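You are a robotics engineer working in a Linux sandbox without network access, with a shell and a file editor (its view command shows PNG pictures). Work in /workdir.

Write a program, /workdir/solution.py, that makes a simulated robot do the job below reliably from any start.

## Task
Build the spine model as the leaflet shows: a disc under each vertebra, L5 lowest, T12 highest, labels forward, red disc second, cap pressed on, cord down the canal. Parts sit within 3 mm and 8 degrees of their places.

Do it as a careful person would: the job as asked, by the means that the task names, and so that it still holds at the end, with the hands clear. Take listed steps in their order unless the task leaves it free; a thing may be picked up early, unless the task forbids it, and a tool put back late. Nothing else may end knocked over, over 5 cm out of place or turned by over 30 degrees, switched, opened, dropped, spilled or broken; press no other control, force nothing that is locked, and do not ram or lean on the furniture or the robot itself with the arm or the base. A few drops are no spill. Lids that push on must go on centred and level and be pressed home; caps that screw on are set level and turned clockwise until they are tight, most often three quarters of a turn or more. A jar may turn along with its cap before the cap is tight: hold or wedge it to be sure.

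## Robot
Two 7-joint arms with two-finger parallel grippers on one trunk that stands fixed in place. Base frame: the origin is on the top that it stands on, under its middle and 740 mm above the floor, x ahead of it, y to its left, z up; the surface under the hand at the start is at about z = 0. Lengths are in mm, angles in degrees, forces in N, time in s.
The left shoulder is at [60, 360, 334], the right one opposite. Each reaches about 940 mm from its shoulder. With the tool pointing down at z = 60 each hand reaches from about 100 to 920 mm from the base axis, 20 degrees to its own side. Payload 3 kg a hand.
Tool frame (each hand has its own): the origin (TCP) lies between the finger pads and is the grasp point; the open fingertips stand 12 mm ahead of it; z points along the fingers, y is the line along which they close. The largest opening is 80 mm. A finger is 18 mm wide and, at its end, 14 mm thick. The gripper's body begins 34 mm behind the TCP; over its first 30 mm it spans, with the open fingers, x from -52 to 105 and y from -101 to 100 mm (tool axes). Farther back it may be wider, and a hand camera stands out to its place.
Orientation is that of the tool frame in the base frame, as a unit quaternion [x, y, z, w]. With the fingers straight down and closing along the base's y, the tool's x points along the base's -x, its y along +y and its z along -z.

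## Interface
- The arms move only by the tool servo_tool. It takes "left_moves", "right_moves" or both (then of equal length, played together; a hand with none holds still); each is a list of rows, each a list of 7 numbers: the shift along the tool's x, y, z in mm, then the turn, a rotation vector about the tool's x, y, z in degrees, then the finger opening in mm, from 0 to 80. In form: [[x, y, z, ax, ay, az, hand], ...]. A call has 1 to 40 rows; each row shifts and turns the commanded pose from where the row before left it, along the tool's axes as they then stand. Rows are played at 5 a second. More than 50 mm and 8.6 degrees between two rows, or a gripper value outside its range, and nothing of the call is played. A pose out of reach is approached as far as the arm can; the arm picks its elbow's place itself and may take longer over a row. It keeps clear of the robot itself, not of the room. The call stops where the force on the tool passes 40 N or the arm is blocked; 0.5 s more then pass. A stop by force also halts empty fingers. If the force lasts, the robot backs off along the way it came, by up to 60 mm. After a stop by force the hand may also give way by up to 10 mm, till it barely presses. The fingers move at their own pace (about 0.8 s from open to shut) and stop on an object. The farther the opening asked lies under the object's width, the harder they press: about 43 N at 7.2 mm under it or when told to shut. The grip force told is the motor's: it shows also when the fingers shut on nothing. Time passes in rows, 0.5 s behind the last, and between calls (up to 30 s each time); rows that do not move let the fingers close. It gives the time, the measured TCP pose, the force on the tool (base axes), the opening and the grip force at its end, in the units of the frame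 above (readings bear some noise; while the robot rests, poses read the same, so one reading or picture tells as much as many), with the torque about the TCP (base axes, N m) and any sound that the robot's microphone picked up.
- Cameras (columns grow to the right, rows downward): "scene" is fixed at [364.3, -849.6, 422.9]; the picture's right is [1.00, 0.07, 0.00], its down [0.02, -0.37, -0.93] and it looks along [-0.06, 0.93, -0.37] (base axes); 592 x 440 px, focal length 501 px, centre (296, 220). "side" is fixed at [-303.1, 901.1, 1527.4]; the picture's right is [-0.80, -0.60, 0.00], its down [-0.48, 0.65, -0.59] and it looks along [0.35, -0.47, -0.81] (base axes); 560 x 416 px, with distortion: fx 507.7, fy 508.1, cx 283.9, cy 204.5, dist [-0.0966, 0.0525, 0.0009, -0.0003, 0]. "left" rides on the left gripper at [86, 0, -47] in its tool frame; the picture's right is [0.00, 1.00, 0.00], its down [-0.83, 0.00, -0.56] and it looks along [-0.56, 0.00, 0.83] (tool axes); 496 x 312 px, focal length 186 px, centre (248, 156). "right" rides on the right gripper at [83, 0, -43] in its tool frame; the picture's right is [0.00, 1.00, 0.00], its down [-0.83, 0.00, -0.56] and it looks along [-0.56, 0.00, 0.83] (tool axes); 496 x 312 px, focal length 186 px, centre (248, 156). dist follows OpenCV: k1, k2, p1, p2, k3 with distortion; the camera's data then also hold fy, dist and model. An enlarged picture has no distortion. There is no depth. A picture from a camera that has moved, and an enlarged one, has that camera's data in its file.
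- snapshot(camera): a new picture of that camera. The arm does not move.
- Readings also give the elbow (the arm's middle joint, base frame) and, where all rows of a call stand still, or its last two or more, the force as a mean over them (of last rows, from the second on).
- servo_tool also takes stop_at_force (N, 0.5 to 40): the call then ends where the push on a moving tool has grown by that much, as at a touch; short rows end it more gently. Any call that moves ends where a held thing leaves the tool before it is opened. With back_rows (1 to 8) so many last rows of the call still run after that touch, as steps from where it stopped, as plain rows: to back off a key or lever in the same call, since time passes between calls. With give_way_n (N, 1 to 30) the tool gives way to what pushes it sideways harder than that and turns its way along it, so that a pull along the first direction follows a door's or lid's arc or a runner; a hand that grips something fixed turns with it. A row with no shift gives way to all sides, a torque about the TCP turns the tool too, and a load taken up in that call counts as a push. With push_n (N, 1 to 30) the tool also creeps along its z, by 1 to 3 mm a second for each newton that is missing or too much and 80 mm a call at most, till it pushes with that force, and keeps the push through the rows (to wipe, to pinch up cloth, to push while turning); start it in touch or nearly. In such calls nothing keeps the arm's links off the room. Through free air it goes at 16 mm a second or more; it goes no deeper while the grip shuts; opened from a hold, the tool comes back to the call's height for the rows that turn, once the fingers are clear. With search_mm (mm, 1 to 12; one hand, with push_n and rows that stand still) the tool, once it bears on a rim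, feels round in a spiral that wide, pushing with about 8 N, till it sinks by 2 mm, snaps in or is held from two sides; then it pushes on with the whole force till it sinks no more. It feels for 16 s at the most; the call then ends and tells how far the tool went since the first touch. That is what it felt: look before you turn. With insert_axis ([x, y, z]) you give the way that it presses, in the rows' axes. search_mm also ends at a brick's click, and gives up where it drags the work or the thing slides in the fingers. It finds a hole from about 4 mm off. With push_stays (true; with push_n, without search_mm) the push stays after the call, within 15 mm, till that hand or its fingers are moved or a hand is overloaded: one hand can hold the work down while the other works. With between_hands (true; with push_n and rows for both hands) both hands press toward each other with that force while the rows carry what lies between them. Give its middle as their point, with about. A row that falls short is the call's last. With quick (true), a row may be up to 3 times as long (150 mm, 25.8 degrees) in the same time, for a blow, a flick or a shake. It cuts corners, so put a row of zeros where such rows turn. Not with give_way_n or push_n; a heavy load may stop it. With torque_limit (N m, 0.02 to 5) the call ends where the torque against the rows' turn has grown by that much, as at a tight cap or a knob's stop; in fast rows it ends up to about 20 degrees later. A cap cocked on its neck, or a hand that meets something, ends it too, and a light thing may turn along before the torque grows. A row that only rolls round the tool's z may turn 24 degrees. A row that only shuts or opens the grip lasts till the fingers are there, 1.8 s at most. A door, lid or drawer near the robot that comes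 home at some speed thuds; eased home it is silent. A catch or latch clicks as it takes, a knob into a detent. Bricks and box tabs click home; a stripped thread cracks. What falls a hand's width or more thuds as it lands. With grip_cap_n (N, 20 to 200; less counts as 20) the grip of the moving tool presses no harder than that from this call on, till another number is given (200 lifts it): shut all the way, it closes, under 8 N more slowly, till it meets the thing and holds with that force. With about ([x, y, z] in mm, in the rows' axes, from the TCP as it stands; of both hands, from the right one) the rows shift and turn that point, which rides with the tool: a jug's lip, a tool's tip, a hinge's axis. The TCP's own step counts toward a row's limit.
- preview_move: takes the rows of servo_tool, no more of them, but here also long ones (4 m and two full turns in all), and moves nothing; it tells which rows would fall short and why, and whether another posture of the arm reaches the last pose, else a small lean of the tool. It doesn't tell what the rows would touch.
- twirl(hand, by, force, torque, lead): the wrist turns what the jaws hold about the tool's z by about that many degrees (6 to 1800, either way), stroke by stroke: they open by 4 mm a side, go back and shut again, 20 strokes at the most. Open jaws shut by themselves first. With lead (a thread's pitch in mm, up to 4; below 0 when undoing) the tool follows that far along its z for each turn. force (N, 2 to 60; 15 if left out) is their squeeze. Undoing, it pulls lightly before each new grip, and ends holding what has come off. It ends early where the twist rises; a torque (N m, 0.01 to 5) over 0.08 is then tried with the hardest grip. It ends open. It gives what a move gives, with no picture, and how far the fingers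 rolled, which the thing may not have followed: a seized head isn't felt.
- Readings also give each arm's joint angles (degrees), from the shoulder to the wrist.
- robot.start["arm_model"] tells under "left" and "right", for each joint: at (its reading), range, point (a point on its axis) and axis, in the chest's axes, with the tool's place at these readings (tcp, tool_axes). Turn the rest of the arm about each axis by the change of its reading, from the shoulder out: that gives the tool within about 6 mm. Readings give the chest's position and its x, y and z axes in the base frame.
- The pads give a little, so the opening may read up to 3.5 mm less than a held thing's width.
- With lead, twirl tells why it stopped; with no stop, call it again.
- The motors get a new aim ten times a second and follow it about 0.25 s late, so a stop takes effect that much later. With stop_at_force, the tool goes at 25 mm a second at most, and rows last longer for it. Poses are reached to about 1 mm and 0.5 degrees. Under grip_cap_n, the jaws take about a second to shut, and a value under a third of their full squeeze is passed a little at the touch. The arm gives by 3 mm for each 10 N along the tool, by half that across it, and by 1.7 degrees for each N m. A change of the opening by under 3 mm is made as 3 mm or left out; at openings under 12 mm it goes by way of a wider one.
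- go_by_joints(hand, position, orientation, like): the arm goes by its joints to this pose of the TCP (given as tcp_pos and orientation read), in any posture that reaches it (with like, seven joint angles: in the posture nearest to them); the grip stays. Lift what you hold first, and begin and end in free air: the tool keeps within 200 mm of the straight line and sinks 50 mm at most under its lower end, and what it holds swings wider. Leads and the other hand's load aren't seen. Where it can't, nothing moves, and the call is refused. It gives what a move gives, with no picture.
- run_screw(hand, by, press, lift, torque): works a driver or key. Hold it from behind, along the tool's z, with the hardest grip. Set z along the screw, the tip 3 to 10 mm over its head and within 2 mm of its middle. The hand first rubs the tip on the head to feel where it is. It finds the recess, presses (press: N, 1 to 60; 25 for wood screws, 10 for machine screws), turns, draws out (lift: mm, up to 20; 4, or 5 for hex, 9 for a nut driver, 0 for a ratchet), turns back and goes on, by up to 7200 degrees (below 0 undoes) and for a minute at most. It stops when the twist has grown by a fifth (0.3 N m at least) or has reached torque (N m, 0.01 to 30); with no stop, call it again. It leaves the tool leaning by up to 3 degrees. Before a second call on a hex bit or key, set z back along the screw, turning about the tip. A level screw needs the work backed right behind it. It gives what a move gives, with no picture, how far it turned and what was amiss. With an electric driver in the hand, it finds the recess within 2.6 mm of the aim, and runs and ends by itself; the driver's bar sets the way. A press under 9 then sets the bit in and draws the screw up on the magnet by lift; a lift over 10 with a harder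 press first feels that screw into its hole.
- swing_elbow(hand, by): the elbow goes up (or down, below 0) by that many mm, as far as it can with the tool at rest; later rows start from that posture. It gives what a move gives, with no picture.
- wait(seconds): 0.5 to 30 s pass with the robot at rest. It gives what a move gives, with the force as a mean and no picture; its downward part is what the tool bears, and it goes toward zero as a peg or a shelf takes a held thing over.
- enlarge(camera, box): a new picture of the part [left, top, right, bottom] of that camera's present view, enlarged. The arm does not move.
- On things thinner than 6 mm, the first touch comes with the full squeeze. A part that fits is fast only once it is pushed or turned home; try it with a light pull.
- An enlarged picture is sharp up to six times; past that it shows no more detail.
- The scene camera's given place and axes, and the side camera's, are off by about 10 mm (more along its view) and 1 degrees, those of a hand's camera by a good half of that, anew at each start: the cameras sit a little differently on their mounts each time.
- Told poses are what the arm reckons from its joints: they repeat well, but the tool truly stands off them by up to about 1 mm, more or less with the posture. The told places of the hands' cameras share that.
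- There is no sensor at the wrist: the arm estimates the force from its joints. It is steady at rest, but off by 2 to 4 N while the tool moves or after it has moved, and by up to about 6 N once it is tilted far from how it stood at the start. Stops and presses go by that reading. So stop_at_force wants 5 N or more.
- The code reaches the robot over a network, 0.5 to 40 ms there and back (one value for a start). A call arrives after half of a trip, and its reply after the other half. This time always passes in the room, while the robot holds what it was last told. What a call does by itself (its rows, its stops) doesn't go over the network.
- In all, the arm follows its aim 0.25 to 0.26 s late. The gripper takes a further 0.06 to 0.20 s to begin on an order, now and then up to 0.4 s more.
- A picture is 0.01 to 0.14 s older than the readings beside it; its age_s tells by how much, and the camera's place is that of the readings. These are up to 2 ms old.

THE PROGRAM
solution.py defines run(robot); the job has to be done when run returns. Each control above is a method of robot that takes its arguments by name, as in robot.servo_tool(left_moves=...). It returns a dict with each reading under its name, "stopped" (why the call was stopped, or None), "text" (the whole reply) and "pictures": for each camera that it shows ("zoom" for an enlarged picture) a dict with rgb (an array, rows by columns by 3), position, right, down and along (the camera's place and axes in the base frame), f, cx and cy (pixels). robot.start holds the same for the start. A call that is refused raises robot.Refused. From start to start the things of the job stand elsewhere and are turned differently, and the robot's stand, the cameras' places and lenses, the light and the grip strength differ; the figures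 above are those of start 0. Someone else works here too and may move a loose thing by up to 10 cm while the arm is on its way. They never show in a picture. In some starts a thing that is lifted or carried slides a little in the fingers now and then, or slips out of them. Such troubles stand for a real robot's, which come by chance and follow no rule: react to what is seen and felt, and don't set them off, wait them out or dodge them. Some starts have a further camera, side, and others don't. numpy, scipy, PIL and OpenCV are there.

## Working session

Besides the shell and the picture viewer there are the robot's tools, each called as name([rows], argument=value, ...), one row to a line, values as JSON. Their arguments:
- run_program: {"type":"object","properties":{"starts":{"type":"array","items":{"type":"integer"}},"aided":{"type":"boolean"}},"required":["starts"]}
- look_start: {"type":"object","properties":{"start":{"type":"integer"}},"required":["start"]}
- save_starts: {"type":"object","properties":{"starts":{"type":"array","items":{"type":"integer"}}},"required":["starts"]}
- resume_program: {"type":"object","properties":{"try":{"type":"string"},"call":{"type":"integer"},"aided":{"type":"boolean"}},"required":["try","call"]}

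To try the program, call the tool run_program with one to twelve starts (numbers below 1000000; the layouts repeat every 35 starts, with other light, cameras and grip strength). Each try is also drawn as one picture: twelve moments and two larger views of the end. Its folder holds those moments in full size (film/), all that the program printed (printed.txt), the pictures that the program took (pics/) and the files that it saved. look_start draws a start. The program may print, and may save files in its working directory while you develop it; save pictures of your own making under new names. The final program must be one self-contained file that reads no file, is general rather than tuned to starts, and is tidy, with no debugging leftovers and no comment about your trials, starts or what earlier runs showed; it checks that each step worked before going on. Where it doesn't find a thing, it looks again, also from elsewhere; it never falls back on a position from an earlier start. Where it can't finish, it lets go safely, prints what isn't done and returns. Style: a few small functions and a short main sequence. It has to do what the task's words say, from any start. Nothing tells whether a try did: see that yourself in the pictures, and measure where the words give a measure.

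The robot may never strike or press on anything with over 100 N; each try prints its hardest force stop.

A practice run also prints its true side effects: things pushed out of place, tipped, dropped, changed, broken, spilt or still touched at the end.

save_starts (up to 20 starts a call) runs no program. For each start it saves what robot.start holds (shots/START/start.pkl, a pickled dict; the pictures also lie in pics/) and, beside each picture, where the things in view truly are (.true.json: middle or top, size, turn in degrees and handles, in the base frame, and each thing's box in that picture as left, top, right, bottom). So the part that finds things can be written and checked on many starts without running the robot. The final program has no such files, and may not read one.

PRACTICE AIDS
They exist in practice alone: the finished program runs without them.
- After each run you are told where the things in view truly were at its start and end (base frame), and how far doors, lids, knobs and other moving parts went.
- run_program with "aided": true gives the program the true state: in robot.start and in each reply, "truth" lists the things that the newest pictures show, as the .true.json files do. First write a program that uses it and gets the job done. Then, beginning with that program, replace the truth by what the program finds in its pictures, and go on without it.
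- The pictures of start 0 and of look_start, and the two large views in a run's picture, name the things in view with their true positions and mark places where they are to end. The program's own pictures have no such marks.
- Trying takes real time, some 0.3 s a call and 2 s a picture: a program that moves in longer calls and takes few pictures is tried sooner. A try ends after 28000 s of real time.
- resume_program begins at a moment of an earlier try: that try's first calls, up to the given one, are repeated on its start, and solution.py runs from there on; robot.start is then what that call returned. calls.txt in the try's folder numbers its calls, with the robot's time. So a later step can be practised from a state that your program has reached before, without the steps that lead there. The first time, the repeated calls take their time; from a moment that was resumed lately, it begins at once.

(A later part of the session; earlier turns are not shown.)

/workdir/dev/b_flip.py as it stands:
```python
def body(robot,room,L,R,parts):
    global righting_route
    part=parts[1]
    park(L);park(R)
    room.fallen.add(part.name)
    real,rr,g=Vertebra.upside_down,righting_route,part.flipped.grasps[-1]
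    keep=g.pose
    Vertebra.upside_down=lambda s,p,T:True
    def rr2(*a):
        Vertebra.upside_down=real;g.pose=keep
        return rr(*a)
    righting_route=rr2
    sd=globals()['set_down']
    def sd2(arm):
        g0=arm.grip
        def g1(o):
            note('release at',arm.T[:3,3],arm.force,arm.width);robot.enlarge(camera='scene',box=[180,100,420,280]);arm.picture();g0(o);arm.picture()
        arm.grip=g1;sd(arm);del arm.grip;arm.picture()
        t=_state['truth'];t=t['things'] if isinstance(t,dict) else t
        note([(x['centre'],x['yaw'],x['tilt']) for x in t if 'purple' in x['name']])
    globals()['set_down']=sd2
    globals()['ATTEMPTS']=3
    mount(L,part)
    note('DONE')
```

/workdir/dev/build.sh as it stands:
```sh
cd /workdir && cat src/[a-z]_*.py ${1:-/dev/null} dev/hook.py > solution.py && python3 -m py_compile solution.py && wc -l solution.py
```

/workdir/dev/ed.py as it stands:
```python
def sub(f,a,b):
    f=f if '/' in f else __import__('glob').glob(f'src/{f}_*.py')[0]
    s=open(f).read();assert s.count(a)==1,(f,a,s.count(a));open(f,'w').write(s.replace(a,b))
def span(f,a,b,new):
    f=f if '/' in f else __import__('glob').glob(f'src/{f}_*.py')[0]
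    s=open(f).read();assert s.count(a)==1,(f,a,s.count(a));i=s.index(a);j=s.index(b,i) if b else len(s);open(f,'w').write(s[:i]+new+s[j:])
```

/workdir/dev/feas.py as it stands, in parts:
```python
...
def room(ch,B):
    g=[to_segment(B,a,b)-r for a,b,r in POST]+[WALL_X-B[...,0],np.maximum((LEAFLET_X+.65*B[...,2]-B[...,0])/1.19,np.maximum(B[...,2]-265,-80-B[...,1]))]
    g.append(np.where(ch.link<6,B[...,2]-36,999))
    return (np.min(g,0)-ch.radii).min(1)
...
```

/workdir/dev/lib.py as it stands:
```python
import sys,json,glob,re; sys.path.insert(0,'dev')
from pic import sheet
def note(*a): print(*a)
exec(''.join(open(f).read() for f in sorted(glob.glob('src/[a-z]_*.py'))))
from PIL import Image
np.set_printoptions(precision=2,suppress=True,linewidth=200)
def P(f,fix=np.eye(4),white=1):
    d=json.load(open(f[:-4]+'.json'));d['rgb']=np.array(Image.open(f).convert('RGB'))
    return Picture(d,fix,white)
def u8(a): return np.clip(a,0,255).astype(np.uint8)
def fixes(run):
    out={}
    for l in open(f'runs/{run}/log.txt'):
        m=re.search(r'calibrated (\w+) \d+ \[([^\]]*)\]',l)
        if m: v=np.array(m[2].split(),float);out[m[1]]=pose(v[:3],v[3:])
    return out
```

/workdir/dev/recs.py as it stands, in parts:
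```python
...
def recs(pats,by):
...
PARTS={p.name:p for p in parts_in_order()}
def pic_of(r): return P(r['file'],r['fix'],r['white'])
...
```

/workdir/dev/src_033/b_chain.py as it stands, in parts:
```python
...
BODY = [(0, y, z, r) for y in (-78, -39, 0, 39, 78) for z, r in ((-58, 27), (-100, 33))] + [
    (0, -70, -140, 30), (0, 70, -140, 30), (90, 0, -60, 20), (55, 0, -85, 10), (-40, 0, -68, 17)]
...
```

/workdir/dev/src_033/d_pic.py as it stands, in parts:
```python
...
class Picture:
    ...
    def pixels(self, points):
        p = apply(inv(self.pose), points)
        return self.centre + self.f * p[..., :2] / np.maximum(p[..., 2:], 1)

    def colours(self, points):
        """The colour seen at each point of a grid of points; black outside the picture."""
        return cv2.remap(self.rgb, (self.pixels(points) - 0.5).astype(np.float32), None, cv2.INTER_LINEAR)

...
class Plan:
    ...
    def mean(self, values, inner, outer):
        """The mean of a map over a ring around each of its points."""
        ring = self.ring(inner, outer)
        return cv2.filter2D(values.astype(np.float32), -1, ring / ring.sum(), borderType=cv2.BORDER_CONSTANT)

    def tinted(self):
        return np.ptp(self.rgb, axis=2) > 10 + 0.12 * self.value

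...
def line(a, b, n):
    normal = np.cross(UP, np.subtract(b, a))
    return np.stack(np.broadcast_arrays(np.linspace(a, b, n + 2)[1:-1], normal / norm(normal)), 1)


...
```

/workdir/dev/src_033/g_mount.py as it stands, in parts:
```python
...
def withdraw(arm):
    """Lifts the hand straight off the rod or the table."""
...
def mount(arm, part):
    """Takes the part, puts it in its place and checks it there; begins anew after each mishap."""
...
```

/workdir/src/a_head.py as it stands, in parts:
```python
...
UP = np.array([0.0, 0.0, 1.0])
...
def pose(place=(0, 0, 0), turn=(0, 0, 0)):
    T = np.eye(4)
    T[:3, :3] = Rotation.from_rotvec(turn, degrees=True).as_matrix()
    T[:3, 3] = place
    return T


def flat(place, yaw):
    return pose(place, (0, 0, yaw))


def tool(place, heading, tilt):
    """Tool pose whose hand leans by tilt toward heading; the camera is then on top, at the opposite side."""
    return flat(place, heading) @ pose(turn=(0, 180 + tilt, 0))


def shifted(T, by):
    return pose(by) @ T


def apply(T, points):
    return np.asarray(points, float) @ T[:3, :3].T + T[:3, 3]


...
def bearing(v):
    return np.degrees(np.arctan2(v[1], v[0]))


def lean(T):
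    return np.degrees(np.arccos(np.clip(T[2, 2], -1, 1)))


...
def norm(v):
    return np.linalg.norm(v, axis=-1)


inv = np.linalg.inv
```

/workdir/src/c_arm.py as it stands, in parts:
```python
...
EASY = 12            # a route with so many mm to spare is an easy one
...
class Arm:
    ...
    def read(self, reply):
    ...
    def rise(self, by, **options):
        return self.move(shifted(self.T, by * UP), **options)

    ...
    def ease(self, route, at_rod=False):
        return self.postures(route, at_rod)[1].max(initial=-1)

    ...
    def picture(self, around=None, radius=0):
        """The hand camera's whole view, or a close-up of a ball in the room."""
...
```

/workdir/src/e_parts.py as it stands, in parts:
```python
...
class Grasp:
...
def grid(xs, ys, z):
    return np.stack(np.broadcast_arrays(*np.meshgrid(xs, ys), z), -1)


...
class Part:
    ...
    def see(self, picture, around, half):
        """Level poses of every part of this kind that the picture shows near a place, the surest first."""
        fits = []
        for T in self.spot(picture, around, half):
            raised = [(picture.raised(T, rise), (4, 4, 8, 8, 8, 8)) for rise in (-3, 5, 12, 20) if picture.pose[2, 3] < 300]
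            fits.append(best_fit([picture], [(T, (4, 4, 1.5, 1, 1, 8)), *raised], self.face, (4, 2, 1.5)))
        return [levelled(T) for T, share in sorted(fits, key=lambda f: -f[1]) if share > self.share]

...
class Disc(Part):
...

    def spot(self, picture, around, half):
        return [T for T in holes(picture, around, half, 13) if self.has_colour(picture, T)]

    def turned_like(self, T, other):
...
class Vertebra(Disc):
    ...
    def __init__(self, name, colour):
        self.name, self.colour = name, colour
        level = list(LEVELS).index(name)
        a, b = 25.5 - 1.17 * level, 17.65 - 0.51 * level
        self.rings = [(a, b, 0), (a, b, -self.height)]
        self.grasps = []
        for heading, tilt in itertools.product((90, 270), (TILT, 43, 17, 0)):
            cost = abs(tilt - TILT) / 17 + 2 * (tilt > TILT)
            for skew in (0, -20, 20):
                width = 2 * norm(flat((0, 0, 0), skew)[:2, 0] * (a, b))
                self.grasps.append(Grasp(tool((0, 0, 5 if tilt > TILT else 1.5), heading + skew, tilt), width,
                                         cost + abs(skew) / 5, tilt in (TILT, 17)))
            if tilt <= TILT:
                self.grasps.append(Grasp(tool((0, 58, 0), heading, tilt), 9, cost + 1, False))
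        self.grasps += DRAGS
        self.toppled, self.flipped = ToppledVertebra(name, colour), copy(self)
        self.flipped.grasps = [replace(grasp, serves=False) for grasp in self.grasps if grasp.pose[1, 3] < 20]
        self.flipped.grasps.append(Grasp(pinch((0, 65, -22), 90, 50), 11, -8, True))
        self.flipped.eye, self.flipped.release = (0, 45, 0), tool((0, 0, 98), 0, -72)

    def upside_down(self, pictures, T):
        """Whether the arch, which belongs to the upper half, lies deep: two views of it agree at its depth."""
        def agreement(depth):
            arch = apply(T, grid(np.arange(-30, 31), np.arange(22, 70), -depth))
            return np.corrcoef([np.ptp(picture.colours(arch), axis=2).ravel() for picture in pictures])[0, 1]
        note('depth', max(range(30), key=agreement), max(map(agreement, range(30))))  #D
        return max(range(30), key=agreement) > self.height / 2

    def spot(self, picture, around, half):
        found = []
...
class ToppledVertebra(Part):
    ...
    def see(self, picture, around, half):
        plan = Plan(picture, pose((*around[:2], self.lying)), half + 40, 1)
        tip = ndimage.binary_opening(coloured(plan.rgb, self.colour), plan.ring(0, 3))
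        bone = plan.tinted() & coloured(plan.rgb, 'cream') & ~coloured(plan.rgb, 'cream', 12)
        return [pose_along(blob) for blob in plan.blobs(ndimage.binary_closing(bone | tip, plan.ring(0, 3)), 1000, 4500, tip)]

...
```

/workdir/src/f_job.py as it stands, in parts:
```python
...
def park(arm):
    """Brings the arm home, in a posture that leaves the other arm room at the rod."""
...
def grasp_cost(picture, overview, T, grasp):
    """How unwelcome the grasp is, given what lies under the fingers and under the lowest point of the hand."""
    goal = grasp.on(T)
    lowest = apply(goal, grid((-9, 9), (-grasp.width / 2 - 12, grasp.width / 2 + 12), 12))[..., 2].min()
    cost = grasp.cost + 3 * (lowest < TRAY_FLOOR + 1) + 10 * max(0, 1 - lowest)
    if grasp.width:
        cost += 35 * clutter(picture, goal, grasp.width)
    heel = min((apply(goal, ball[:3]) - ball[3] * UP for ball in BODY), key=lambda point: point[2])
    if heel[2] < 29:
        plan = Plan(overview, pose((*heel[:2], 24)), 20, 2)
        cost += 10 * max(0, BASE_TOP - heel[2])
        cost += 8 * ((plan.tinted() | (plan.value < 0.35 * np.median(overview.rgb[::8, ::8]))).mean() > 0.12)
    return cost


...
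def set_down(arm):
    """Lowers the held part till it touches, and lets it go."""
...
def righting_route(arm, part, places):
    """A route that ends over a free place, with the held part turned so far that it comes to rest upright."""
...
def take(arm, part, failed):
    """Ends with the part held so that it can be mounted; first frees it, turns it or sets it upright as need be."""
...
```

View /workdir/pics/a.png

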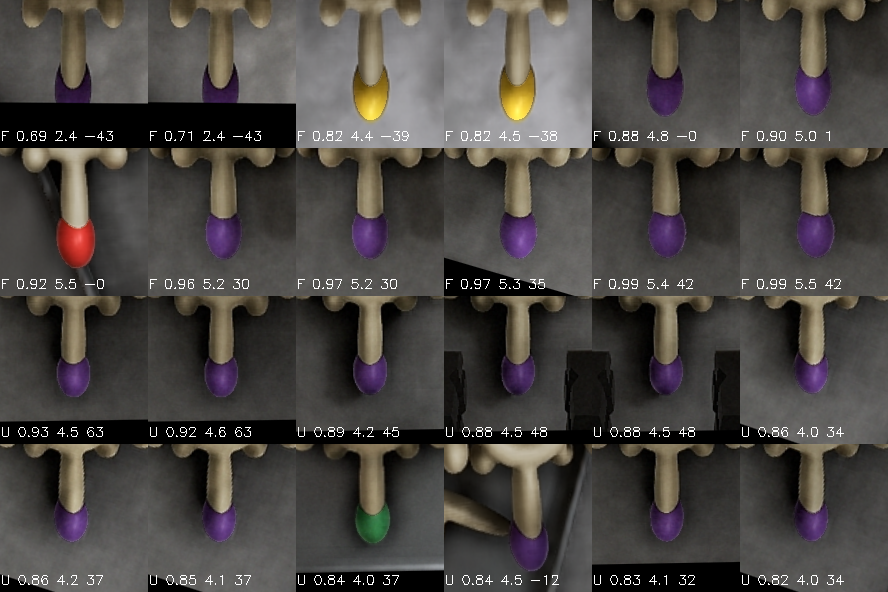

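```bash
cd /workdir && cat > dev/t_flip.py <<'E'
exec(open('dev/recs.py').read())
def note(*a): pass
from collections import defaultdict
out=defaultdict(list);first=None
for r in recs(sys.argv[1:],('look_closely',)):
    part=PARTS[r['part']]
    if not isinstance(part,Vertebra): continue
    pic=pic_of(r);T=r['T']
    if pic.f>400 or pic.pose[2,3]>250: continue
    if not(first and 0<r['n']-first[0]['n']<=4 and norm((first[1].pose-pic.pose)[:3,3])>10): first=(r,pic);continue
    pics=[first[1],pic];first=None
    things = r['truth']; things = things['things'] if isinstance(things, dict) else things
    t=[t for t in things if part.colour+'-tip' in t['name']]
    if not t or 30<t[0]['tilt']<150: continue
    def depth(xs,ys):
        def agreement(d):
            return np.corrcoef([np.ptp(p.colours(apply(T,grid(xs,ys,-d))),axis=2).ravel() for p in pics])[0,1]
        d=max(range(-10,30),key=agreement);return d,agreement(d)
    a=depth(np.r_[-44:-24,25:45],np.arange(20,45));b=depth(np.arange(-10,11),np.arange(58,78))
    out[part.name,t[0]['tilt']>90].append((b[0]-a[0],a[0],b[0],a[1],b[1]))
    if t[0]['tilt']>3: print(r['id'],t[0]['tilt'],b[0]-a[0],a,b,lean(T))
for k,v in sorted(out.items()):
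    v=np.array(v);print(k,len(v),v.min(0),np.median(v,0),v.max(0))
E
OMP_NUM_THREADS=1 python3 dev/t_flip.py '033*' '038*' '032*' '037*' '036*' | sed 's/np.float64//g' | cut -c1-150
```

```text
038_70:104 172 -6 (16, (0.9794568956962971)) (10, (0.9616190880906211)) 8.548118516551767
038_70:108 172 -11 (19, (0.9789348194411094)) (8, (0.9831030557357664)) 8.548118516551767
038_70:147 172 -13 (11, (0.9760790592361243)) (-2, (0.9767589354818516)) 0.0
038_70:161 172 -24 (14, (0.9711296665920407)) (-10, (nan)) 5.537740441385185
('L5', False) 63 [-17.     5.   -10.     0.84    nan] [0.  7.  8.  0.9 nan] [ 4.    9.   10.    0.97   nan]
('L5', True) 4 [-24.    11.   -10.     0.97    nan] [-12.    15.     3.     0.98    nan] [-6.   19.   10.    0.98   nan]
numpy/lib/_function_base_impl.py:3065: RuntimeWarning: invalid value encountered in divide
  c /= stddev[:, None]
numpy/lib/_function_base_impl.py:3066: RuntimeWarning: invalid value encountered in divide
  c /= stddev[None, :]
```

```bash
cd /workdir && sed -i 's/b=depth(np.arange(-10,11),np.arange(58,78))/b=depth(np.r_[-40:-16,17:41],np.arange(22,46))/' dev/t_flip.py && OMP_NUM_THREADS=1 python3 dev/t_flip.py '038*' '037*' '036*' 2>/dev/null| sed 's/np.float64//g' | cut -c1-150; sed -i 's/np.r_\[-40:-16,17:41\],np.arange(22,46)/np.r_[-28:-16,17:29],np.arange(28,48)/' dev/t_flip.py && OMP_NUM_THREADS=1 python3 dev/t_flip.py '038*' '037*' '036*' 2>/dev/null| sed 's/np.float64//g' | cut -c1-150
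```

```text
038_70:104 172 -1 (16, (0.9794568956962971)) (15, (0.9529874859564944)) 8.548118516551767
038_70:108 172 -5 (19, (0.9789348194411094)) (14, (0.9686675047887795)) 8.548118516551767
038_70:147 172 -1 (11, (0.9760790592361243)) (10, (0.9552314841370324)) 0.0
038_70:161 172 0 (14, (0.9711296665920407)) (14, (0.9543590487390586)) 5.537740441385185
('L5', False) 63 [-1.    5.    5.    0.84  0.79] [0.   7.   7.   0.9  0.86] [1.   9.   9.   0.97 0.95]
('L5', True) 4 [-5.   11.   10.    0.97  0.95] [-1.   15.   14.    0.98  0.95] [ 0.   19.   15.    0.98  0.97]
038_70:104 172 0 (16, (0.9794568956962971)) (16, (0.916284849285498)) 8.548118516551767
038_70:108 172 -5 (19, (0.9789348194411094)) (14, (0.9670034653877887)) 8.548118516551767
038_70:147 172 -1 (11, (0.9760790592361243)) (10, (0.9267522789945903)) 0.0
038_70:161 172 -2 (14, (0.9711296665920407)) (12, (0.953690134985972)) 5.537740441385185
('L5', False) 63 [-14.     5.    -9.     0.84   0.74] [-6.    7.    0.    0.9   0.86] [-3.    9.    3.    0.97  0.98]
('L5', True) 4 [-5.   11.   10.    0.97  0.92] [-1.5  15.   13.    0.98  0.94] [ 0.   19.   16.    0.98  0.97]
```

```bash
cd /workdir && python3 - <<'E'
exec(open('dev/ed.py').read())
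span('e',"    def upside_down(","    def spot(self, picture, around, half):\n        found = []\n        for hole",'''    def upside_down(self, pictures, T):
        """Whether the upper joint processes lie deep instead of level with the top: two views agree at their depth."""
        def agreement(depth):
            joints = apply(T, grid(np.r_[-27:-15, 16:28], np.arange(28, 48), -depth))
            return np.corrcoef([np.ptp(picture.colours(joints), axis=2).ravel() for picture in pictures])[0, 1]
        note('depth', self.name, max(range(-6, 24), key=agreement), max(map(agreement, range(-6, 24))))  #D
        return max(range(-6, 24), key=agreement) > 7

''')
open('dev/b_flip.py','a').write('''
    # now lay the next one on its side
    part=parts[3];part.top-=10
    take(L,part,[])
    G=inv(L.load)
    places=[np.array([x,y,2.]) for x,y in((470,-40),(440,-20),(490,-80))]
    for place,turn,roll in itertools.product(places,range(0,360,20),(65,-65)):
        T=flat(place+48*UP,turn)@pose(turn=(0,roll,0))@pose((0,-22,0))
        route=[shifted(T@G,(h+70)*UP) for h in (75,45,0)]
        if L.ease(route)>10: break
    L.way_down=route;set_down(L);room.fallen.add(part.name);park(L)
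    mount(L,part)
    note('DONE')
''')
E
python3 dev/res.py 033_70 106 1 2 dev/b_flip.py
```

```text
1555 solution.py
```

resume_program(try="033_start70", call=106, aided=true)

```text
start 70: the program ran to its end; ended at 634 s after 565 calls; force stops 0; side effects: none; picture: runs/039_start70/film.png
truly, at the start (base frame, mm): sacrum stand middle [296.0, 68.0, 161.0], turned 27.0 degrees; spinal disc middle [233.0, -272.0, 9.0], turned -81.0 degrees; purple-tipped vertebra middle [357.0, 361.0, 20.0], turned -85.0 degrees; bulging disc middle [301.0, -206.0, 9.0], turned -96.0 degrees; blue-tipped vertebra middle [251.0, 458.0, 20.0], turned -94.0 degrees; spinal disc middle [233.0, -140.0, 9.0], turned -86.0 degrees; green-tipped vertebra middle [357.0, 259.0, 20.0], turned -90.0 degrees; spinal disc middle [301.0, -272.0, 9.0], turned -81.0 degrees; yellow-tipped vertebra middle [250.0, 362.0, 20.0], turned -85.0 degrees; spinal disc middle [233.0, -206.0, 9.0], turned -96.0 degrees; orange-tipped vertebra middle [359.0, 457.0, 20.0], turned -94.0 degrees; spinal disc middle [301.0, -140.0, 9.0], turned -86.0 degrees; red-tipped vertebra middle [250.0, 260.0, 20.0], turned -90.0 degrees; spinal cord rod middle [381.0, -228.0, 18.0], turned 180.0 degrees; end cap middle [231.0, -391.0, 12.0], turned -87.0 degrees; health booklet middle [684.0, -76.0, 388.0], turned -90.0 degrees
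truly, at the end (base frame, mm): sacrum stand middle [295.0, 67.0, 161.0], turned 27.0 degrees; spinal disc middle [233.0, -272.0, 9.0], turned -81.0 degrees; purple-tipped vertebra middle [287.0, 81.0, 125.0], turned 30.0 degrees; bulging disc middle [301.0, -206.0, 9.0], turned -96.0 degrees; blue-tipped vertebra middle [288.0, 82.0, 149.0], turned 26.0 degrees; spinal disc middle [233.0, -140.0, 9.0], turned -86.0 degrees; green-tipped vertebra middle [357.0, 259.0, 20.0], turned -90.0 degrees; spinal disc middle [299.0, 59.0, 105.0], turned -153.0 degrees; yellow-tipped vertebra middle [250.0, 362.0, 20.0], turned -85.0 degrees; spinal disc middle [233.0, -206.0, 9.0], turned -96.0 degrees; orange-tipped vertebra middle [359.0, 457.0, 20.0], turned -94.0 degrees; spinal disc middle [301.0, -140.0, 9.0], turned -86.0 degrees; red-tipped vertebra middle [250.0, 260.0, 20.0], turned -90.0 degrees; spinal cord rod middle [381.0, -228.0, 18.0], turned 180.0 degrees; end cap middle [231.0, -391.0, 12.0], turned -87.0 degrees; health booklet middle [684.0, 274.0, 388.0], turned -90.0 degrees
```

```bash
cd /workdir && grep -v -e ' way ' -e swung -e 'flip cost' runs/039_start70/log.txt | uniq -f2 | cut -c1-130 | tail -n +16 | head -80
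```

```text
[68 174s] grip 7.4 11 [-0.23 -0.56  0.84] margin [24.15]
[69 175s] set down righting [ 520.   -109.06    2.  ] -60 3
[84 198s] release at [ 521.2 -109.2   96.2] [ 0.9 -1.8 -1.8] 7.4
[90 200s] [([487.0, -104.0, 14.0], -102.0, 172)]
[95 207s] grasp L5 Ver [ 513.78 -108.12   28.  ] 76.84 8.0 True 4.0 y0 h70 t34 49.42
[107 220s] pick [ 514.35 -110.63   26.35] [6.43 0.12] 77.17 0.77 TRUE[ 0.4  0.1 -6.9] yaw1 tilt172
[108 220s] depth L5 14 0.9
[109 220s] grasp L5 Ver [ 514.35 -110.63   26.35] 77.17 5.0 False 0.0 y0 h90 t34 51.0
[112 226s] joints off [  44.    3.    1.  121.  -85.  -13. -130.] [  31.    3.   14.  119.  -93.  -12. -122.] [45.22] [ 400.2  -17
[122 237s] pick [ 514.19 -111.05   26.77] [4.89 0.13] 77.57 0.8 TRUE[ 1.1  0.4 -6.6] yaw0 tilt172
[123 237s] depth L5 13 0.88
[124 237s] depth L5 13 0.89
[124 237s] grasp L5 Ver [ 514.19 -111.05   26.77] 77.57 12.0 True 0.0 y68 h90 t50 11
[132 245s] pick [ 514.07 -110.91   27.12] [ 7.63 -0.46] 78.12 0.78 TRUE[ 1.1 -0.6 -8.2] yaw-0 tilt172
[133 245s] depth L5 11 0.99
[134 245s] grasp L5 Ver [ 514.07 -110.91   27.12] 78.12 5.0 False 0.0 y0 h90 t34 51.0
[144 257s] pick [ 514.18 -111.16   26.66] [ 6.1  -0.05] 77.68 0.83 TRUE[ 1.2  0.1 -7.1] yaw0 tilt172
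[145 257s] depth L5 13 0.89
[146 257s] grasp L5 Ver [ 514.18 -111.16   26.66] 77.68 29.0 False -24.0 y0 h90 t34 51.0
[148 262s] grip 50.7 51.0 [ 0.57 -0.91  0.25] margin [34.95]
[149 264s] set down [490.    10.94   2.  ] 137.68 7
[158 277s]   ! servo_tool stopped in row 14 (left hand): the force on the tool changed by as much as was asked; the commanded pose
[158 277s] release at [505.8  27.2  32.2] [-0.3 -0.2  1.1] 50.7
[164 279s] [([487.0, 7.0, 14.0], -43.0, 172)]
[175 290s] grasp L5 Ver [504.8   30.03  28.13] 132.45 -3.0 False 8.0 y-1 h100 t34 0
[186 302s] pick [505.96  26.6   26.43] [ 5.87 -0.12] 137.14 0.88 TRUE[ 0.5 -0.6 -6.6] yaw-0 tilt172
[187 302s] depth L5 13 0.94
[188 302s] grasp L5 Ver [505.96  26.6   26.43] 137.14 20.0 True -8.0 y68 h90 t50 11
[197 312s] pick [505.63  26.58  26.74] [8.75 0.27] 136.54 0.92 TRUE[ 0.1 -1.7 -8.2] yaw0 tilt172
[198 312s] depth L5 12 0.99
[199 312s] grasp L5 Ver [505.63  26.58  26.74] 136.54 26.0 True -14.0 y68 h90 t50 11
[201 317s] grip 7.4 11 [-0.24 -0.4   0.46] margin [40.03]
[202 318s] set down righting [ 490.   -109.06    2.  ] -90 4
[213 336s] release at [ 490.5 -110.    96.4] [ 1.7 -0.7 -3.7] 7.4
[219 337s] [([499.0, -77.0, 16.0], -7.0, 0)]
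[224 342s] grasp L5 Ver [496.82 -99.44  27.96] -9.12 12.0 True 0.0 y0 h-90 t34 51.0
[229 350s] pick [ 496.35 -102.3    24.54] [1.04 0.23] -7.55 0.93 TRUE[-0.7 -1.2 -0.5] yaw1 tilt0
[230 350s] depth L5 1 0.91
[231 350s] grasp L5 Ver [ 496.35 -102.3    24.14] -7.55 13.5 True -1.5 y0 h-90 t34 51.0
[233 356s] grip 50.7 51.0 [0.25 0.3  0.06] margin [48.4]
[243 365s] rod [300.03  58.28] 27.12 [ -0.38   0.82 323.39] -0.0 0.94
[245 366s] load [ 0.11 -0.15  0.11] [ 0.62 -0.33  0.38] 0.63 50.7 TRUE[ 0.5 -0.3  0.1] yaw0 tilt0
[248 369s] lined up [-0.05 -0.25  5.15] [ 0.09 -0.06 -0.03]
[249 371s] entered [ -0.35  -0.05 -10.55] [ 1.   1.  -0.5] 50.7
[250 375s] led [-0.65 -0.15  1.25] [4.  1.2 1. ] 50.7 margin [35.94]
[255 380s] seat [-0.03 -0.37  0.8 ] 0.72 True
[257 385s] DONE
[262 387s] grasp L4 Ver [225.23 460.    27.7 ] -94.95 11.29 True 0.0 y0 h90 t34 48.66
[273 399s] pick [224.98 460.29  27.58] [-0.83  0.21] -94.71 0.92 TRUE[ 0.2 -0.3  1.3] yaw1 tilt0
[274 399s] depth L4 2 0.86
[274 399s] grasp L4 Ver [224.98 460.29  27.89] -94.71 12.77 True -1.5 y0 h90 t34 48.66
[276 404s] grip 48.4 48.66 [ 0.02 -0.29 -0.49] margin [27.]
[288 423s] release at [487.4 -51.1 115.5] [1.4 0.5 1.3] 48.4
[294 425s] [([286.0, 80.0, 126.0], 32.0, 0)]
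[307 439s] park left 86.75 190.0 [ 105.3   26.6 -128.7  123.5    3.5  103.8  -32.1]
[312 441s] TROUBLE the left arm does not reach L4
[312 441s] AGAIN
[318 447s] stand [300.02  57.86] 26.58
[353 457s] grasp L4 Ver [609.86  25.97  27.95] 177.2 -9.97 False 8.7 y3 h40 t55 0
[356 464s] joints off [ 55.  -0. -15. 119.  68.  72.  30.] [ 40.  -0.   0. 119.  68.  72.  30.] [67.2] [385.79 117.44 410.98]
[357 465s] joints off [ 60.   2. -19. 119.  87.  69.  30.] [ 40.   2.   1. 118.  87.  68.  30.] [70.38] [403.81 153.44 438.41]
[366 472s] pick [613.01  27.33  25.09] [-0.33  0.36] 177.59 0.92 TRUE[ 0.  -1.1 -0.4] yaw0 tilt0
[367 472s] depth L4 -1 0.98
[368 472s] depth L4 -2 0.98
[368 472s] grasp L4 Ver [613.01  27.33  24.27] 177.59 -11.89 False 7.2 y3 h40 t55 0
[370 481s]   ! servo_tool stopped in row 33 (right hand): the force on the tool changed by as much as was asked; the commanded pos
[370 481s] drag [-1.11 -0.89 -0.63] [2.3 2.  3.9] [-10.35 -38.64   0.  ]
[371 484s] dragged [-11.11 -38.99  -0.83] [4.  3.  5.2] TRUE[ 8.3 37.2 -0.8] yaw0 tilt0
[405 493s] grasp L4 Ver [599.99 -12.1   27.94] 177.48 -3.43 False 8.43 y1 h20 t47 0
[417 506s] pick [602.55 -11.03  23.96] [-0.37  0.56] 177.02 0.85 TRUE[-0.7 -1.5  0.7] yaw1 tilt0
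[418 506s] depth L4 0 0.95
[419 506s] grasp L4 Ver [602.55 -11.03  23.99] 177.02 -1.93 False 6.93 y1 h20 t47 0
[421 514s]   ! servo_tool stopped in row 33 (right hand): the force on the tool changed by as much as was asked; the commanded pos
[421 514s] drag [ 0.47 -0.09 -0.66] [-0.1 -1.3  3.8] [-28.28 -28.28   0.  ]
[422 517s] dragged [-27.53 -28.19  -0.46] [2.2 2.4 5.9] TRUE[25.8 27.9 -0.5] yaw1 tilt0
[464 534s] grasp L4 Ver [572.28 -40.12  27.93] 177.37 -3.0 False 8.0 y0 h-0 t34 0
[469 542s] pick [574.46 -39.46  23.8 ] [-0.48  1.17] 177.85 0.8 TRUE[-0.3 -0.9  0.9] yaw0 tilt0
[470 542s] depth L4 -1 0.91
[471 542s] grasp L4 Ver [574.46 -39.46  23.95] 177.85 -1.5 False 6.5 y0 h-0 t34 0
[473 551s] drag [ 0.49  0.99 -0.63] [-0.2  1.4  6.8] [-28.28 -28.28   0.  ]
```

```bash
cd /workdir && cat > dev/b_side.py <<'E'
def body(robot,room,L,R,parts):
    park(L);park(R)
    def truth(part):
        L.picture();t=_state['truth'];t=t['things'] if isinstance(t,dict) else t
        return [(x['centre'],x['yaw'],x['tilt']) for x in t if part.colour+'-tip' in x['name']]
    to=tip_over
    def to2(arm,*a): to(arm,*a);note('TIPPED',truth(part))
    globals()['tip_over']=to2;globals()['ATTEMPTS']=5
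    for n,k in enumerate((1,11,5)):
        part=parts[k];part.top=134+24*n
        keep=part.grasps
        a,b=part.rings[0][:2]
        g=Grasp(tool((0,0,5),60,43),2*norm(flat((0,0,0),30)[:2,0]*(a,b)),0,True)
        for _ in range(3):
            part.grasps=[g]+[replace(x,serves=False) for x in keep]
            sv=service;globals()['service']=lambda arm,p,gr:EASY if gr.serves else -1
            take(L,part,[]);globals()['service']=sv;part.grasps=keep
            G=inv(L.load)
            down=np.array([-0.917,-0.4,0]);down*=(1 if abs(down@G[:3,1])<0.8 else np.array([-1,1,1]))
            Rm=np.eye(4);Rm[:3,:3]=Rotation.align_vectors([[0,0,-1]],[down])[0].as_matrix()
            for h,place,turn in itertools.product((40,50,60,75),((470,-80),(440,-40)),range(0,360,30)):
                T=flat((*place,h),turn)@Rm
                route=[shifted(T@G,z*UP) for z in (75,45,0)]
                if min(apply(route[2],x[:3])[2]-x[3] for x in BODY)>14 and L.ease(route)>8: break
            note('lay',h,place,turn)
            L.way_down=route;set_down(L);room.fallen.add(part.name);withdraw(L);park(L)
            t=truth(part);note('LAID',t)
            if t and 30<t[0][2]<150: break
        mount(L,part)
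        note('DONE')
E
python3 dev/res.py 033_70 106 1 2 dev/b_side.py
```

```text
1548 solution.py
```

resume_program(try="033_start70", call=106, aided=true)

```text
start 70: the program ran to its end; ended at 680 s after 550 calls; force stops 0; side effects: vertebra t12 is still touched; picture: runs/040_start70/film.png
truly, at the start (base frame, mm): sacrum stand middle [296.0, 68.0, 161.0], turned 27.0 degrees; spinal disc middle [233.0, -272.0, 9.0], turned -81.0 degrees; purple-tipped vertebra middle [357.0, 361.0, 20.0], turned -85.0 degrees; bulging disc middle [301.0, -206.0, 9.0], turned -96.0 degrees; blue-tipped vertebra middle [251.0, 458.0, 20.0], turned -94.0 degrees; spinal disc middle [233.0, -140.0, 9.0], turned -86.0 degrees; green-tipped vertebra middle [357.0, 259.0, 20.0], turned -90.0 degrees; spinal disc middle [301.0, -272.0, 9.0], turned -81.0 degrees; yellow-tipped vertebra middle [250.0, 362.0, 20.0], turned -85.0 degrees; spinal disc middle [233.0, -206.0, 9.0], turned -96.0 degrees; orange-tipped vertebra middle [359.0, 457.0, 20.0], turned -94.0 degrees; spinal disc middle [301.0, -140.0, 9.0], turned -86.0 degrees; red-tipped vertebra middle [250.0, 260.0, 20.0], turned -90.0 degrees; spinal cord rod middle [381.0, -228.0, 18.0], turned 180.0 degrees; end cap middle [231.0, -391.0, 12.0], turned -87.0 degrees; health booklet middle [684.0, -76.0, 388.0], turned -90.0 degrees
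truly, at the end (base frame, mm): sacrum stand middle [295.0, 67.0, 161.0], turned 27.0 degrees; spinal disc middle [233.0, -272.0, 9.0], turned -81.0 degrees; purple-tipped vertebra middle [288.0, 81.0, 126.0], turned 28.0 degrees; bulging disc middle [301.0, -206.0, 9.0], turned -96.0 degrees; blue-tipped vertebra middle [251.0, 458.0, 20.0], turned -94.0 degrees; spinal disc middle [233.0, -140.0, 9.0], turned -86.0 degrees; green-tipped vertebra middle [357.0, 259.0, 20.0], turned -90.0 degrees; spinal disc middle [300.0, 59.0, 105.0], turned -153.0 degrees; yellow-tipped vertebra middle [250.0, 362.0, 20.0], turned -85.0 degrees; spinal disc middle [233.0, -206.0, 9.0], turned -96.0 degrees; orange-tipped vertebra middle [359.0, 457.0, 20.0], turned -94.0 degrees; spinal disc middle [301.0, -140.0, 9.0], turned -86.0 degrees; red-tipped vertebra middle [488.0, -17.0, 70.0], turned 35.0 degrees; spinal cord rod middle [381.0, -228.0, 18.0], turned 180.0 degrees; end cap middle [231.0, -391.0, 12.0], turned -87.0 degrees; disc tray middle [305.0, -230.0, 9.0], turned -90.0 degrees
Traceback (most recent call last):
  File "solution.py", line 1537, in run
    try: _run(_Robot(robot))
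         ~~~~^^^^^^^^^^^^^^^
  File "solution.py", line 1473, in run
    body(robot,room,L,R,parts_in_order())
    ~~~~^^^^^^^^^^^^^^^^^^^^^^^^^^^^^^^^^
  File "solution.py", line 1490, in body
    take(L,part,[]);globals()['service']=sv;part.grasps=keep
    ~~~~^^^^^^^^^^^
  File "solution.py", line 1249, in take
    arm.way_down = righting_route(arm, lie, places) if serves else turning_route(arm, lie, grasp, places)
                                                                   ~~~~~~~~~~~~~^^^^^^^^^^^^^^^^^^^^^^^^^
  File "solution.py", line 1220, in turning_route
    raise Trouble(f'there is no free place to turn {part.name} on')
<run_path>.Trouble: there is no free place to turn T12 on
```

```bash
cd /workdir && grep -e lay -e LAID -e TIPP -e TROUB -e DONE -e Top -e depth runs/040_start70/log.txt | uniq -f2 | cut -c1-130 | head -70
```

```text
[19 119s] depth L5 3 0.91
[22 126s] lay 60 (470.0, -80.0) 30
[53 167s] LAID [([510.0, 4.0, 16.0], 27.0, 0)]
[72 184s] depth L5 -6 0.98
[138 234s] depth L5 0 0.94
[142 241s] lay 60 (470.0, -80.0) 30
[172 281s] LAID [([482.0, -9.0, 16.0], 37.0, 0)]
[192 299s] depth L5 -6 0.97
[260 357s] depth L5 -1 0.92
[264 365s] lay 60 (470.0, -80.0) 30
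[296 405s] LAID [([512.0, -19.0, 16.0], -14.0, 0)]
[307 414s] depth L5 1 0.92
[308 414s] depth L5 1 0.93
[337 452s] DONE
[353 464s] depth T12 0 0.88
[386 507s] depth T12 0 0.87
[389 514s] lay 60 (470.0, -80.0) 30
[416 548s] LAID [([469.0, -2.0, 16.0], 21.0, 0)]
[427 557s] depth T12 3 0.9
[481 598s] depth T12 -1 0.85
[482 598s] depth T12 -6 0.85
[488 602s] depth T12 -3 0.82
[492 609s] lay 60 (470.0, -80.0) 30
[521 649s] LAID [([488.0, -17.0, 16.0], 35.0, 0)]
[546 673s] depth T12 -6 0.97
```

```bash
cd /workdir && head -12 runs/030_start22/log.txt | cut -c1-150; sed -n 126,140p runs/030_start22/calls.txt | tr '\n' ';'; cat > dev/t_top.py <<'E'
exec(open('dev/recs.py').read())
def note(*a): pass
ims=[];seen={}
for r in recs(sys.argv[1:],('find',)):
    part=PARTS[r['part']]
    if not isinstance(part,Vertebra): continue
    things = r['truth']; things = things['things'] if isinstance(things, dict) else things
    t=[t for t in things if part.colour+'-tip' in t['name']]
    if not t or not 30<t[0]['tilt']<150 or norm(np.array(t[0]['centre'][:2])-r['around'][:2])>120: continue
    key=(r['id'].split(':')[0],part.name,r['side'],tuple(np.round(r['tool'][:2,3]/30)))
    if key in seen: continue
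    seen[key]=1
    pic=pic_of(r);S=part.toppled.see(pic,r['around'],160)
    print(r['id'],part.name,t[0]['centre'],t[0]['tilt'],[(T[:2,3].round(),round(bearing(T[:,0]))) for T in S])
    im=u8(pic.rgb).copy()
    for T in S: cv2.line(im,*[tuple(int(v) for v in p) for p in pic.pixels(apply(T,[(-50,0,0),(50,0,0)]))],(0,255,0))
    c=pic.pixels(np.array(t[0]['centre'])).astype(int)
    ims.append(np.array(Image.fromarray(im).crop((c[0]-80,c[1]-80,c[0]+80,c[1]+80))))
ims=ims[:18]+[ims[0]*0]*(-len(ims[:18])%6)
Image.fromarray(np.vstack([np.hstack(ims[k:k+6]) for k in range(0,len(ims),6)])).save('pics/a.png')
E
rm -f pics/a.png; OMP_NUM_THREADS=1 python3 dev/t_top.py '030*' '032*' '028*' '026_start22' | head -30
```

```text
[4 134s] [(array([ 136.64, -578.37]), np.float64(74.37037435921341))]
[4 134s] == L5
[5 140s]   ! servo_tool None heard: thud
[15 141s] grasp L5 [161.37 158.17  27.91] -146.21 (-1.6, 8.0, 1.0) 5.0 y0 h70 t17
[15 141s] way 29 11.48 76.96 100.91
[22 154s] swung left 2.16 3.65 4 [ -6. -29.  86. 167.  44.  44. -40.]
[24 155s] TROUBLE L5 is no longer where it was
[24 155s] AGAIN
[24 155s] way 26 11.69 13.68 84.5
[31 166s] swung left 77.8 77.8 127 [-60. -19.  38. 123.  -3. 103. -27.]
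[36 171s] stand [309.55  73.49] 90.19
[43 177s] grasp L5 [162.09 157.99  27.89] -149.19 (-3.6, 75.0, 0.0) 8.57 y-0 h180 t17
126 132.4 s go_by_joints;127 133.5 s go_by_joints;128 134.5 s wait;129 134.6 s snapshot;130 134.6 s snapshot;131 134.6 s snapshot;132 139.8 s servo_tool;133 140.6 s servo_tool;134 140.6 s enlarge;135 140.7 s enlarge;136 140.8 s enlarge;137 140.9 s enlarge;138 140.9 s enlarge;139 141.0 s enlarge;140 141.1 s enlarge;030_22:13 L5 [175.0, 137.0, 36.0] 90 [(array([174., 146.]), 124)]
032_37:638 L3 [470.0, 108.0, 43.0] 90 [(array([468., 118.]), 121)]
032_37:666 L3 [470.0, 108.0, 43.0] 90 [(array([467., 116.]), 142)]
032_37:694 L3 [470.0, 108.0, 43.0] 90 [(array([468., 109.]), 162)]
032_37:728 L3 [470.0, 108.0, 43.0] 90 [(array([467., 105.]), 81)]
032_37:756 L3 [470.0, 108.0, 43.0] 90 [(array([463., 113.]), 55)]
032_37:784 L3 [470.0, 108.0, 43.0] 90 [(array([469., 108.]), 159)]
032_38:1085 T12 [212.0, 182.0, 28.0] 90 [(array([222., 190.]), -179)]
032_41:1959 T12 [427.0, -11.0, 28.0] 90 []
032_41:1981 T12 [427.0, -11.0, 28.0] 90 []
032_41:2009 T12 [427.0, -11.0, 28.0] 90 []
032_41:2036 T12 [427.0, -11.0, 28.0] 90 []
032_41:2079 T12 [427.0, -11.0, 28.0] 90 []
032_41:2103 T12 [427.0, -11.0, 28.0] 90 []
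032_41:2241 T12 [427.0, -11.0, 28.0] 90 []
032_41:2296 T12 [427.0, -11.0, 28.0] 90 []
028_35:869 L3 [219.0, 286.0, 33.0] 147 []
028_39:416 L4 [446.0, 156.0, 34.0] 44 []
028_39:431 L4 [446.0, 156.0, 34.0] 44 []
```

View /workdir/pics/a.png

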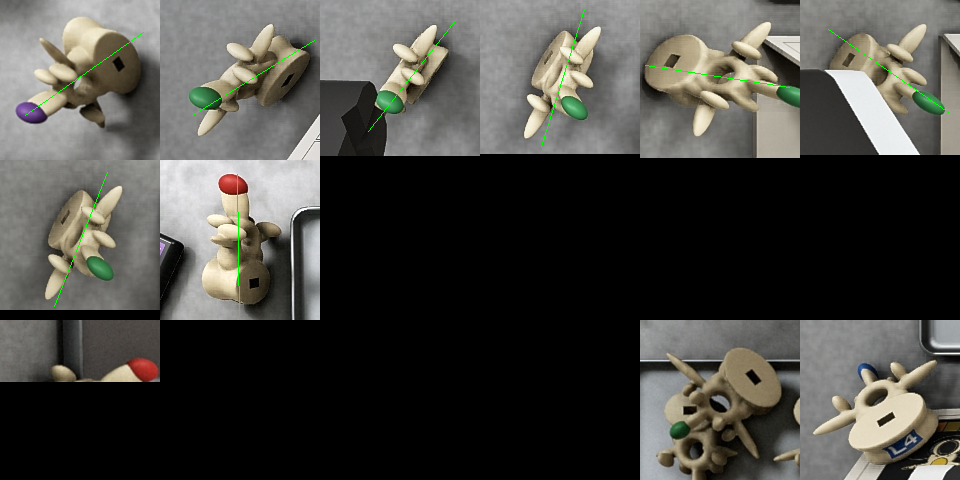

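```bash
cd /workdir && cat > dev/b_side.py <<'E'
def body(robot,room,L,R,parts):
    L.opening=80;park(L);park(R)
    def truth(part):
        L.picture();t=_state['truth'];t=t['things'] if isinstance(t,dict) else t
        return [(x['centre'],x['yaw'],x['tilt']) for x in t if part.colour+'-tip' in x['name']]
    to=tip_over
    def to2(arm,*a): to(arm,*a);note('TIPPED',truth(part))
    globals()['tip_over']=to2;globals()['ATTEMPTS']=5
    n=0
    for k in (1,11,5):
        part=parts[k];part.top=134+24*n
        if k>1:
            keep=part.grasps;g=part.flipped.grasps[-1]
            part.grasps=part.flipped.grasps;part.eye=(0,45,0)
            sv=service;globals()['service']=lambda arm,p,gr:EASY if gr.serves else -1
            take(L,part,[]);globals()['service']=sv;part.grasps=keep;part.eye=(0,0,0)
            x=copy(part);x.release=tool((0,0,86),0,-40)
            L.way_down=righting_route(L,x,[np.array([470,-40,0.]),np.array([440,-20,0.])]);set_down(L);withdraw(L);L.rise(100);park(L)
        room.fallen.add(part.name)
        t=truth(part);note('LAID',t)
        if t and t[0][0][0]>30:
            mount(L,part);n+=1
            note('DONE')
E
python3 dev/res.py 026_22 127 1 2 dev/b_side.py
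```

```text
1541 solution.py
```

resume_program(try="030_start22", call=133, aided=true)

```text
start 22: the program ran to its end; ended at 422 s after 208 calls; force stops 0; side effects: vertebra l3 is still touched; picture: runs/041_start22/film.png
truly, at the start (base frame, mm): sacrum stand middle [299.0, 74.0, 161.0], turned 90.0 degrees; spinal disc middle [226.0, -256.0, 9.0], turned -93.0 degrees; purple-tipped vertebra middle [355.0, 362.0, 20.0], turned -81.0 degrees; bulging disc middle [306.0, -205.0, 9.0], turned -108.0 degrees; blue-tipped vertebra middle [242.0, 451.0, 20.0], turned -90.0 degrees; spinal disc middle [253.0, -127.0, 9.0], turned -98.0 degrees; green-tipped vertebra middle [362.0, 260.0, 20.0], turned -86.0 degrees; spinal disc middle [292.0, -270.0, 9.0], turned -93.0 degrees; yellow-tipped vertebra middle [248.0, 355.0, 20.0], turned -81.0 degrees; spinal disc middle [240.0, -191.0, 9.0], turned -108.0 degrees; orange-tipped vertebra middle [350.0, 458.0, 20.0], turned -90.0 degrees; spinal disc middle [320.0, -141.0, 9.0], turned -98.0 degrees; red-tipped vertebra middle [255.0, 253.0, 20.0], turned -86.0 degrees; spinal cord rod middle [380.0, -244.0, 18.0], turned 168.0 degrees; end cap middle [231.0, -381.0, 12.0], turned 150.0 degrees; health booklet middle [684.0, -76.0, 388.0], turned -90.0 degrees
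truly, at the end (base frame, mm): sacrum stand middle [299.0, 74.0, 161.0], turned 90.0 degrees; spinal disc middle [226.0, -256.0, 9.0], turned -93.0 degrees; purple-tipped vertebra middle [284.0, 74.0, 126.0], turned 90.0 degrees; bulging disc middle [306.0, -205.0, 9.0], turned -108.0 degrees; blue-tipped vertebra middle [242.0, 451.0, 20.0], turned -90.0 degrees; spinal disc middle [253.0, -127.0, 9.0], turned -98.0 degrees; green-tipped vertebra middle [363.0, 260.0, 19.0], turned -87.0 degrees; spinal disc middle [310.0, 74.0, 105.0], turned -91.0 degrees; yellow-tipped vertebra middle [261.0, 328.0, 20.0], turned -79.0 degrees; spinal disc middle [240.0, -191.0, 9.0], turned -108.0 degrees; orange-tipped vertebra middle [350.0, 458.0, 20.0], turned -90.0 degrees; spinal disc middle [320.0, -141.0, 9.0], turned -98.0 degrees; red-tipped vertebra middle [255.0, 253.0, 20.0], turned -86.0 degrees; spinal cord rod middle [380.0, -244.0, 18.0], turned 168.0 degrees; end cap middle [231.0, -381.0, 12.0], turned 150.0 degrees; vertebra tray middle [298.0, 356.0, 7.0], turned -86.0 degrees
Traceback (most recent call last):
  File "solution.py", line 1530, in run
    try: _run(_Robot(robot))
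         ~~~~^^^^^^^^^^^^^^^
  File "solution.py", line 1473, in run
    body(robot,room,L,R,parts_in_order())
    ~~~~^^^^^^^^^^^^^^^^^^^^^^^^^^^^^^^^^
  File "solution.py", line 1489, in body
    take(L,part,[]);globals()['service']=sv;part.grasps=keep;part.eye=(0,0,0)
    ~~~~^^^^^^^^^^^
  File "solution.py", line 1245, in take
    pick(arm, lie, T, grasp)
    ~~~~^^^^^^^^^^^^^^^^^^^^
  File "solution.py", line 1142, in pick
    raise Trouble(f'the fingers did not get down to {part.name}')
<run_path>.Trouble: the fingers did not get down to T12
```

```bash
cd /workdir && grep -e lay -e LAID -e TIPP -e TROUB -e DONE -e Top -e depth runs/041_start22/log.txt | uniq -f2 | cut -c1-130 | head -70
```

```text
[9 145s] LAID [([175.0, 137.0, 36.0], 153.0, 90)]
[30 164s] grasp L5 Top [174.01 135.46  44.  ] 146.76 0.37 False 0.0 y-37 h-90 t34 0
[42 182s] grasp L5 Top [188.15 128.21  44.  ] 153.9 6.47 False -6.0 y-37 h-90 t34 0
[46 191s] TIPPED [([175.0, 75.0, 16.0], -127.0, 0)]
[71 222s] depth L5 -3 0.96
[72 222s] depth L5 -3 0.95
[87 249s] depth L5 4 0.97
[117 296s] depth L5 -5 0.97
[118 296s] depth L5 -5 0.96
[156 358s] depth L5 -6 0.86
[186 399s] DONE
[196 407s] depth T12 -4 0.82
[207 419s] depth T12 3 0.99
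```

```bash
cd /workdir && grep -v -e ' way ' -e swung -e 'flip cost' -e depth runs/041_start22/log.txt | uniq -f2 | cut -c1-130 | tail -n +6 | head -50
```

```text
[46 191s] TIPPED [([175.0, 75.0, 16.0], -127.0, 0)]
[59 205s] grasp L5 Ver [156.77  93.67  27.92] -126.57 -3.14 False 3.0 y58 h90 t0 9
[70 222s] pick [155.2   90.26  23.93] [-1.86 -0.02] -127.18 0.74 TRUE[ 0.2 -1.3  1.4] yaw0 tilt0
[72 222s] grasp L5 Ver [155.2   90.26  23.98] -127.18 -4.13 False 9.13 y-0 h20 t0 0
[86 249s] pick [155.08  91.43  24.73] [-2.14  0.42] -125.78 0.84 TRUE[ 1.7 -0.4  0.8] yaw-1 tilt0
[88 249s] grasp L5 Ver [155.08  91.43  24.18] -125.78 1.87 False 3.13 y-0 h20 t0 0
[90 258s]   ! servo_tool stopped in row 33 (left hand): the force on the tool changed by as much as was asked; the commanded pose 
[90 258s] drag [0.22 0.07 0.02] [1.5 2.7 0.6] [ -0. -24.   0.]
[91 260s] dragged [  1.22 -22.13   0.02] [2.  4.3 7.8] TRUE[18.9 12.9 -0.7] yaw-1 tilt0
[105 277s] grasp L5 Ver [157.39  71.67  27.92] -126.38 -4.97 False 3.0 y58 h90 t0 9
[116 296s] pick [155.33  68.32  24.3 ] [-2.39 -0.81] -127.7 0.79 TRUE[-0.6 -0.5  1.3] yaw1 tilt0
[118 296s] grasp L5 Ver [155.33  68.32  24.08] -127.7 -10.98 False 6.07 y58 h90 t0 9
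[120 308s] grip 7.2 9 [ 0.27 -1.06 -0.98] margin [5.66]
[121 310s] set down [430.     0.39   2.  ] -157.7 20
[146 347s] grasp L5 Ver [421.26  23.82  28.07] -159.03 12.0 True 0.0 y0 h90 t34 51.0
[155 358s] pick [421.18  19.82  24.49] [-2.54  0.36] -156.81 0.81 TRUE[ 0.4 -0.4  1.2] yaw-0 tilt0
[157 358s] grasp L5 Ver [421.18  19.82  24.12] -156.81 13.5 True -1.5 y0 h90 t34 51.0
[159 365s] grip 51.2 51.0 [-0.48  0.68 -0.22] margin [20.28]
[170 375s] rod [309.13  73.96] 90.2 [ -0.45   0.11 322.62] 0.02 0.85
[172 376s] load [ 0.1   1.25 -1.31] [-1.82 -0.69 -0.23] 0.69 51.2 TRUE[ 0.3 -1.4  2. ] yaw-0 tilt0
[177 380s] lined up [0.35 0.07 4.97] [-0.05  0.07 -0.25]
[178 383s] entered [ -0.35  -0.13 -10.23] [-0.3  1.7 -1.8] 51.2
[179 387s] led [-0.15 -0.53 -1.03] [-3.3  4.9  0.9] 51.2 margin [32.4]
[180 388s]   ! servo_tool None heard: thud
[184 393s] seat [-0.15 -0.22  0.18] 0.65 True
[186 399s] DONE
[191 401s] grasp T12 Ver [228.53 251.19  27.78] -88.45 3.57 False 0.0 y0 h90 t34 39.3
[195 407s] pick [228.54 251.44  27.54] [-0.16 -0.9 ] -85.61 0.88 TRUE[0.4 0.  1. ] yaw-0 tilt0
[196 407s] grasp T12 Ver [228.54 251.44  27.88] -85.61 12.0 True 0.0 y68 h90 t50 11
[206 419s] pick [228.16 251.36  27.17] [-0.17 -1.39] -85.48 0.91 TRUE[0.3 0.4 1.4] yaw-1 tilt0
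[207 419s] grasp T12 Ver [228.16 251.36  27.79] -85.48 18.0 True -6.0 y68 h90 t50 11
[208 422s]   ! servo_tool stopped in row 11 (left hand): the force on the tool changed by as much as was asked; the commanded pose
[208 422s] stopped at [ 0.65  0.05 21.6 ]
[208 422s] Traceback (most recent call last):
  File "solution.py", line 1530, in run
    try: _run(_Robot(robot))
  File "solution.py", line 1473, in run
    body(robot,room,L,R,parts_in_order())
  File "solution.py", line 1489, in body
    take(L,part,[]);globals()['service']=sv;part.grasps=keep;part.eye=(0,0,0)
  File "solution.py", line 1245, in take
    pick(arm, lie, T, grasp)
    ~~~~^^^^^^^^^^^^^^^^^^^^
  File "solution.py", line 1142, in pick
    raise Trouble(f'the fingers did not get down to {part.name}')
<run_path>.Trouble: the fingers did not get down to T12

[208 422s] cpu 55.53
```

```bash
cd /workdir && python3 - <<'E'
exec(open('dev/ed.py').read())
sub('e',"11, -8, True)","11, -3, True)")
sub('f',"""        cost += 8 * ((plan.tinted() | (plan.value < 0.35 * np.median(overview.rgb[::8, ::8]))).mean() > 0.12)
""","""        dark = (plan.value > 0) & (plan.value < 0.35 * np.median(overview.rgb[::8, ::8]))
        cost += 8 * ((plan.tinted() | dark).mean() > 0.12)
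""")
E
sh dev/build.sh; cat dev/sum.sh
```

```text
1509 solution.py
for d in runs/$1_*; do echo "## $d"; awk '/== /{p=$0; sub(/.*== /,"",p)} /TROUBLE|FAILED|DONE|Error|short|REFUSED|blocked|left the|passed/{print substr($0,1,130) " <" p ">"}' $d/log.txt | head -${2:-14}; done
```

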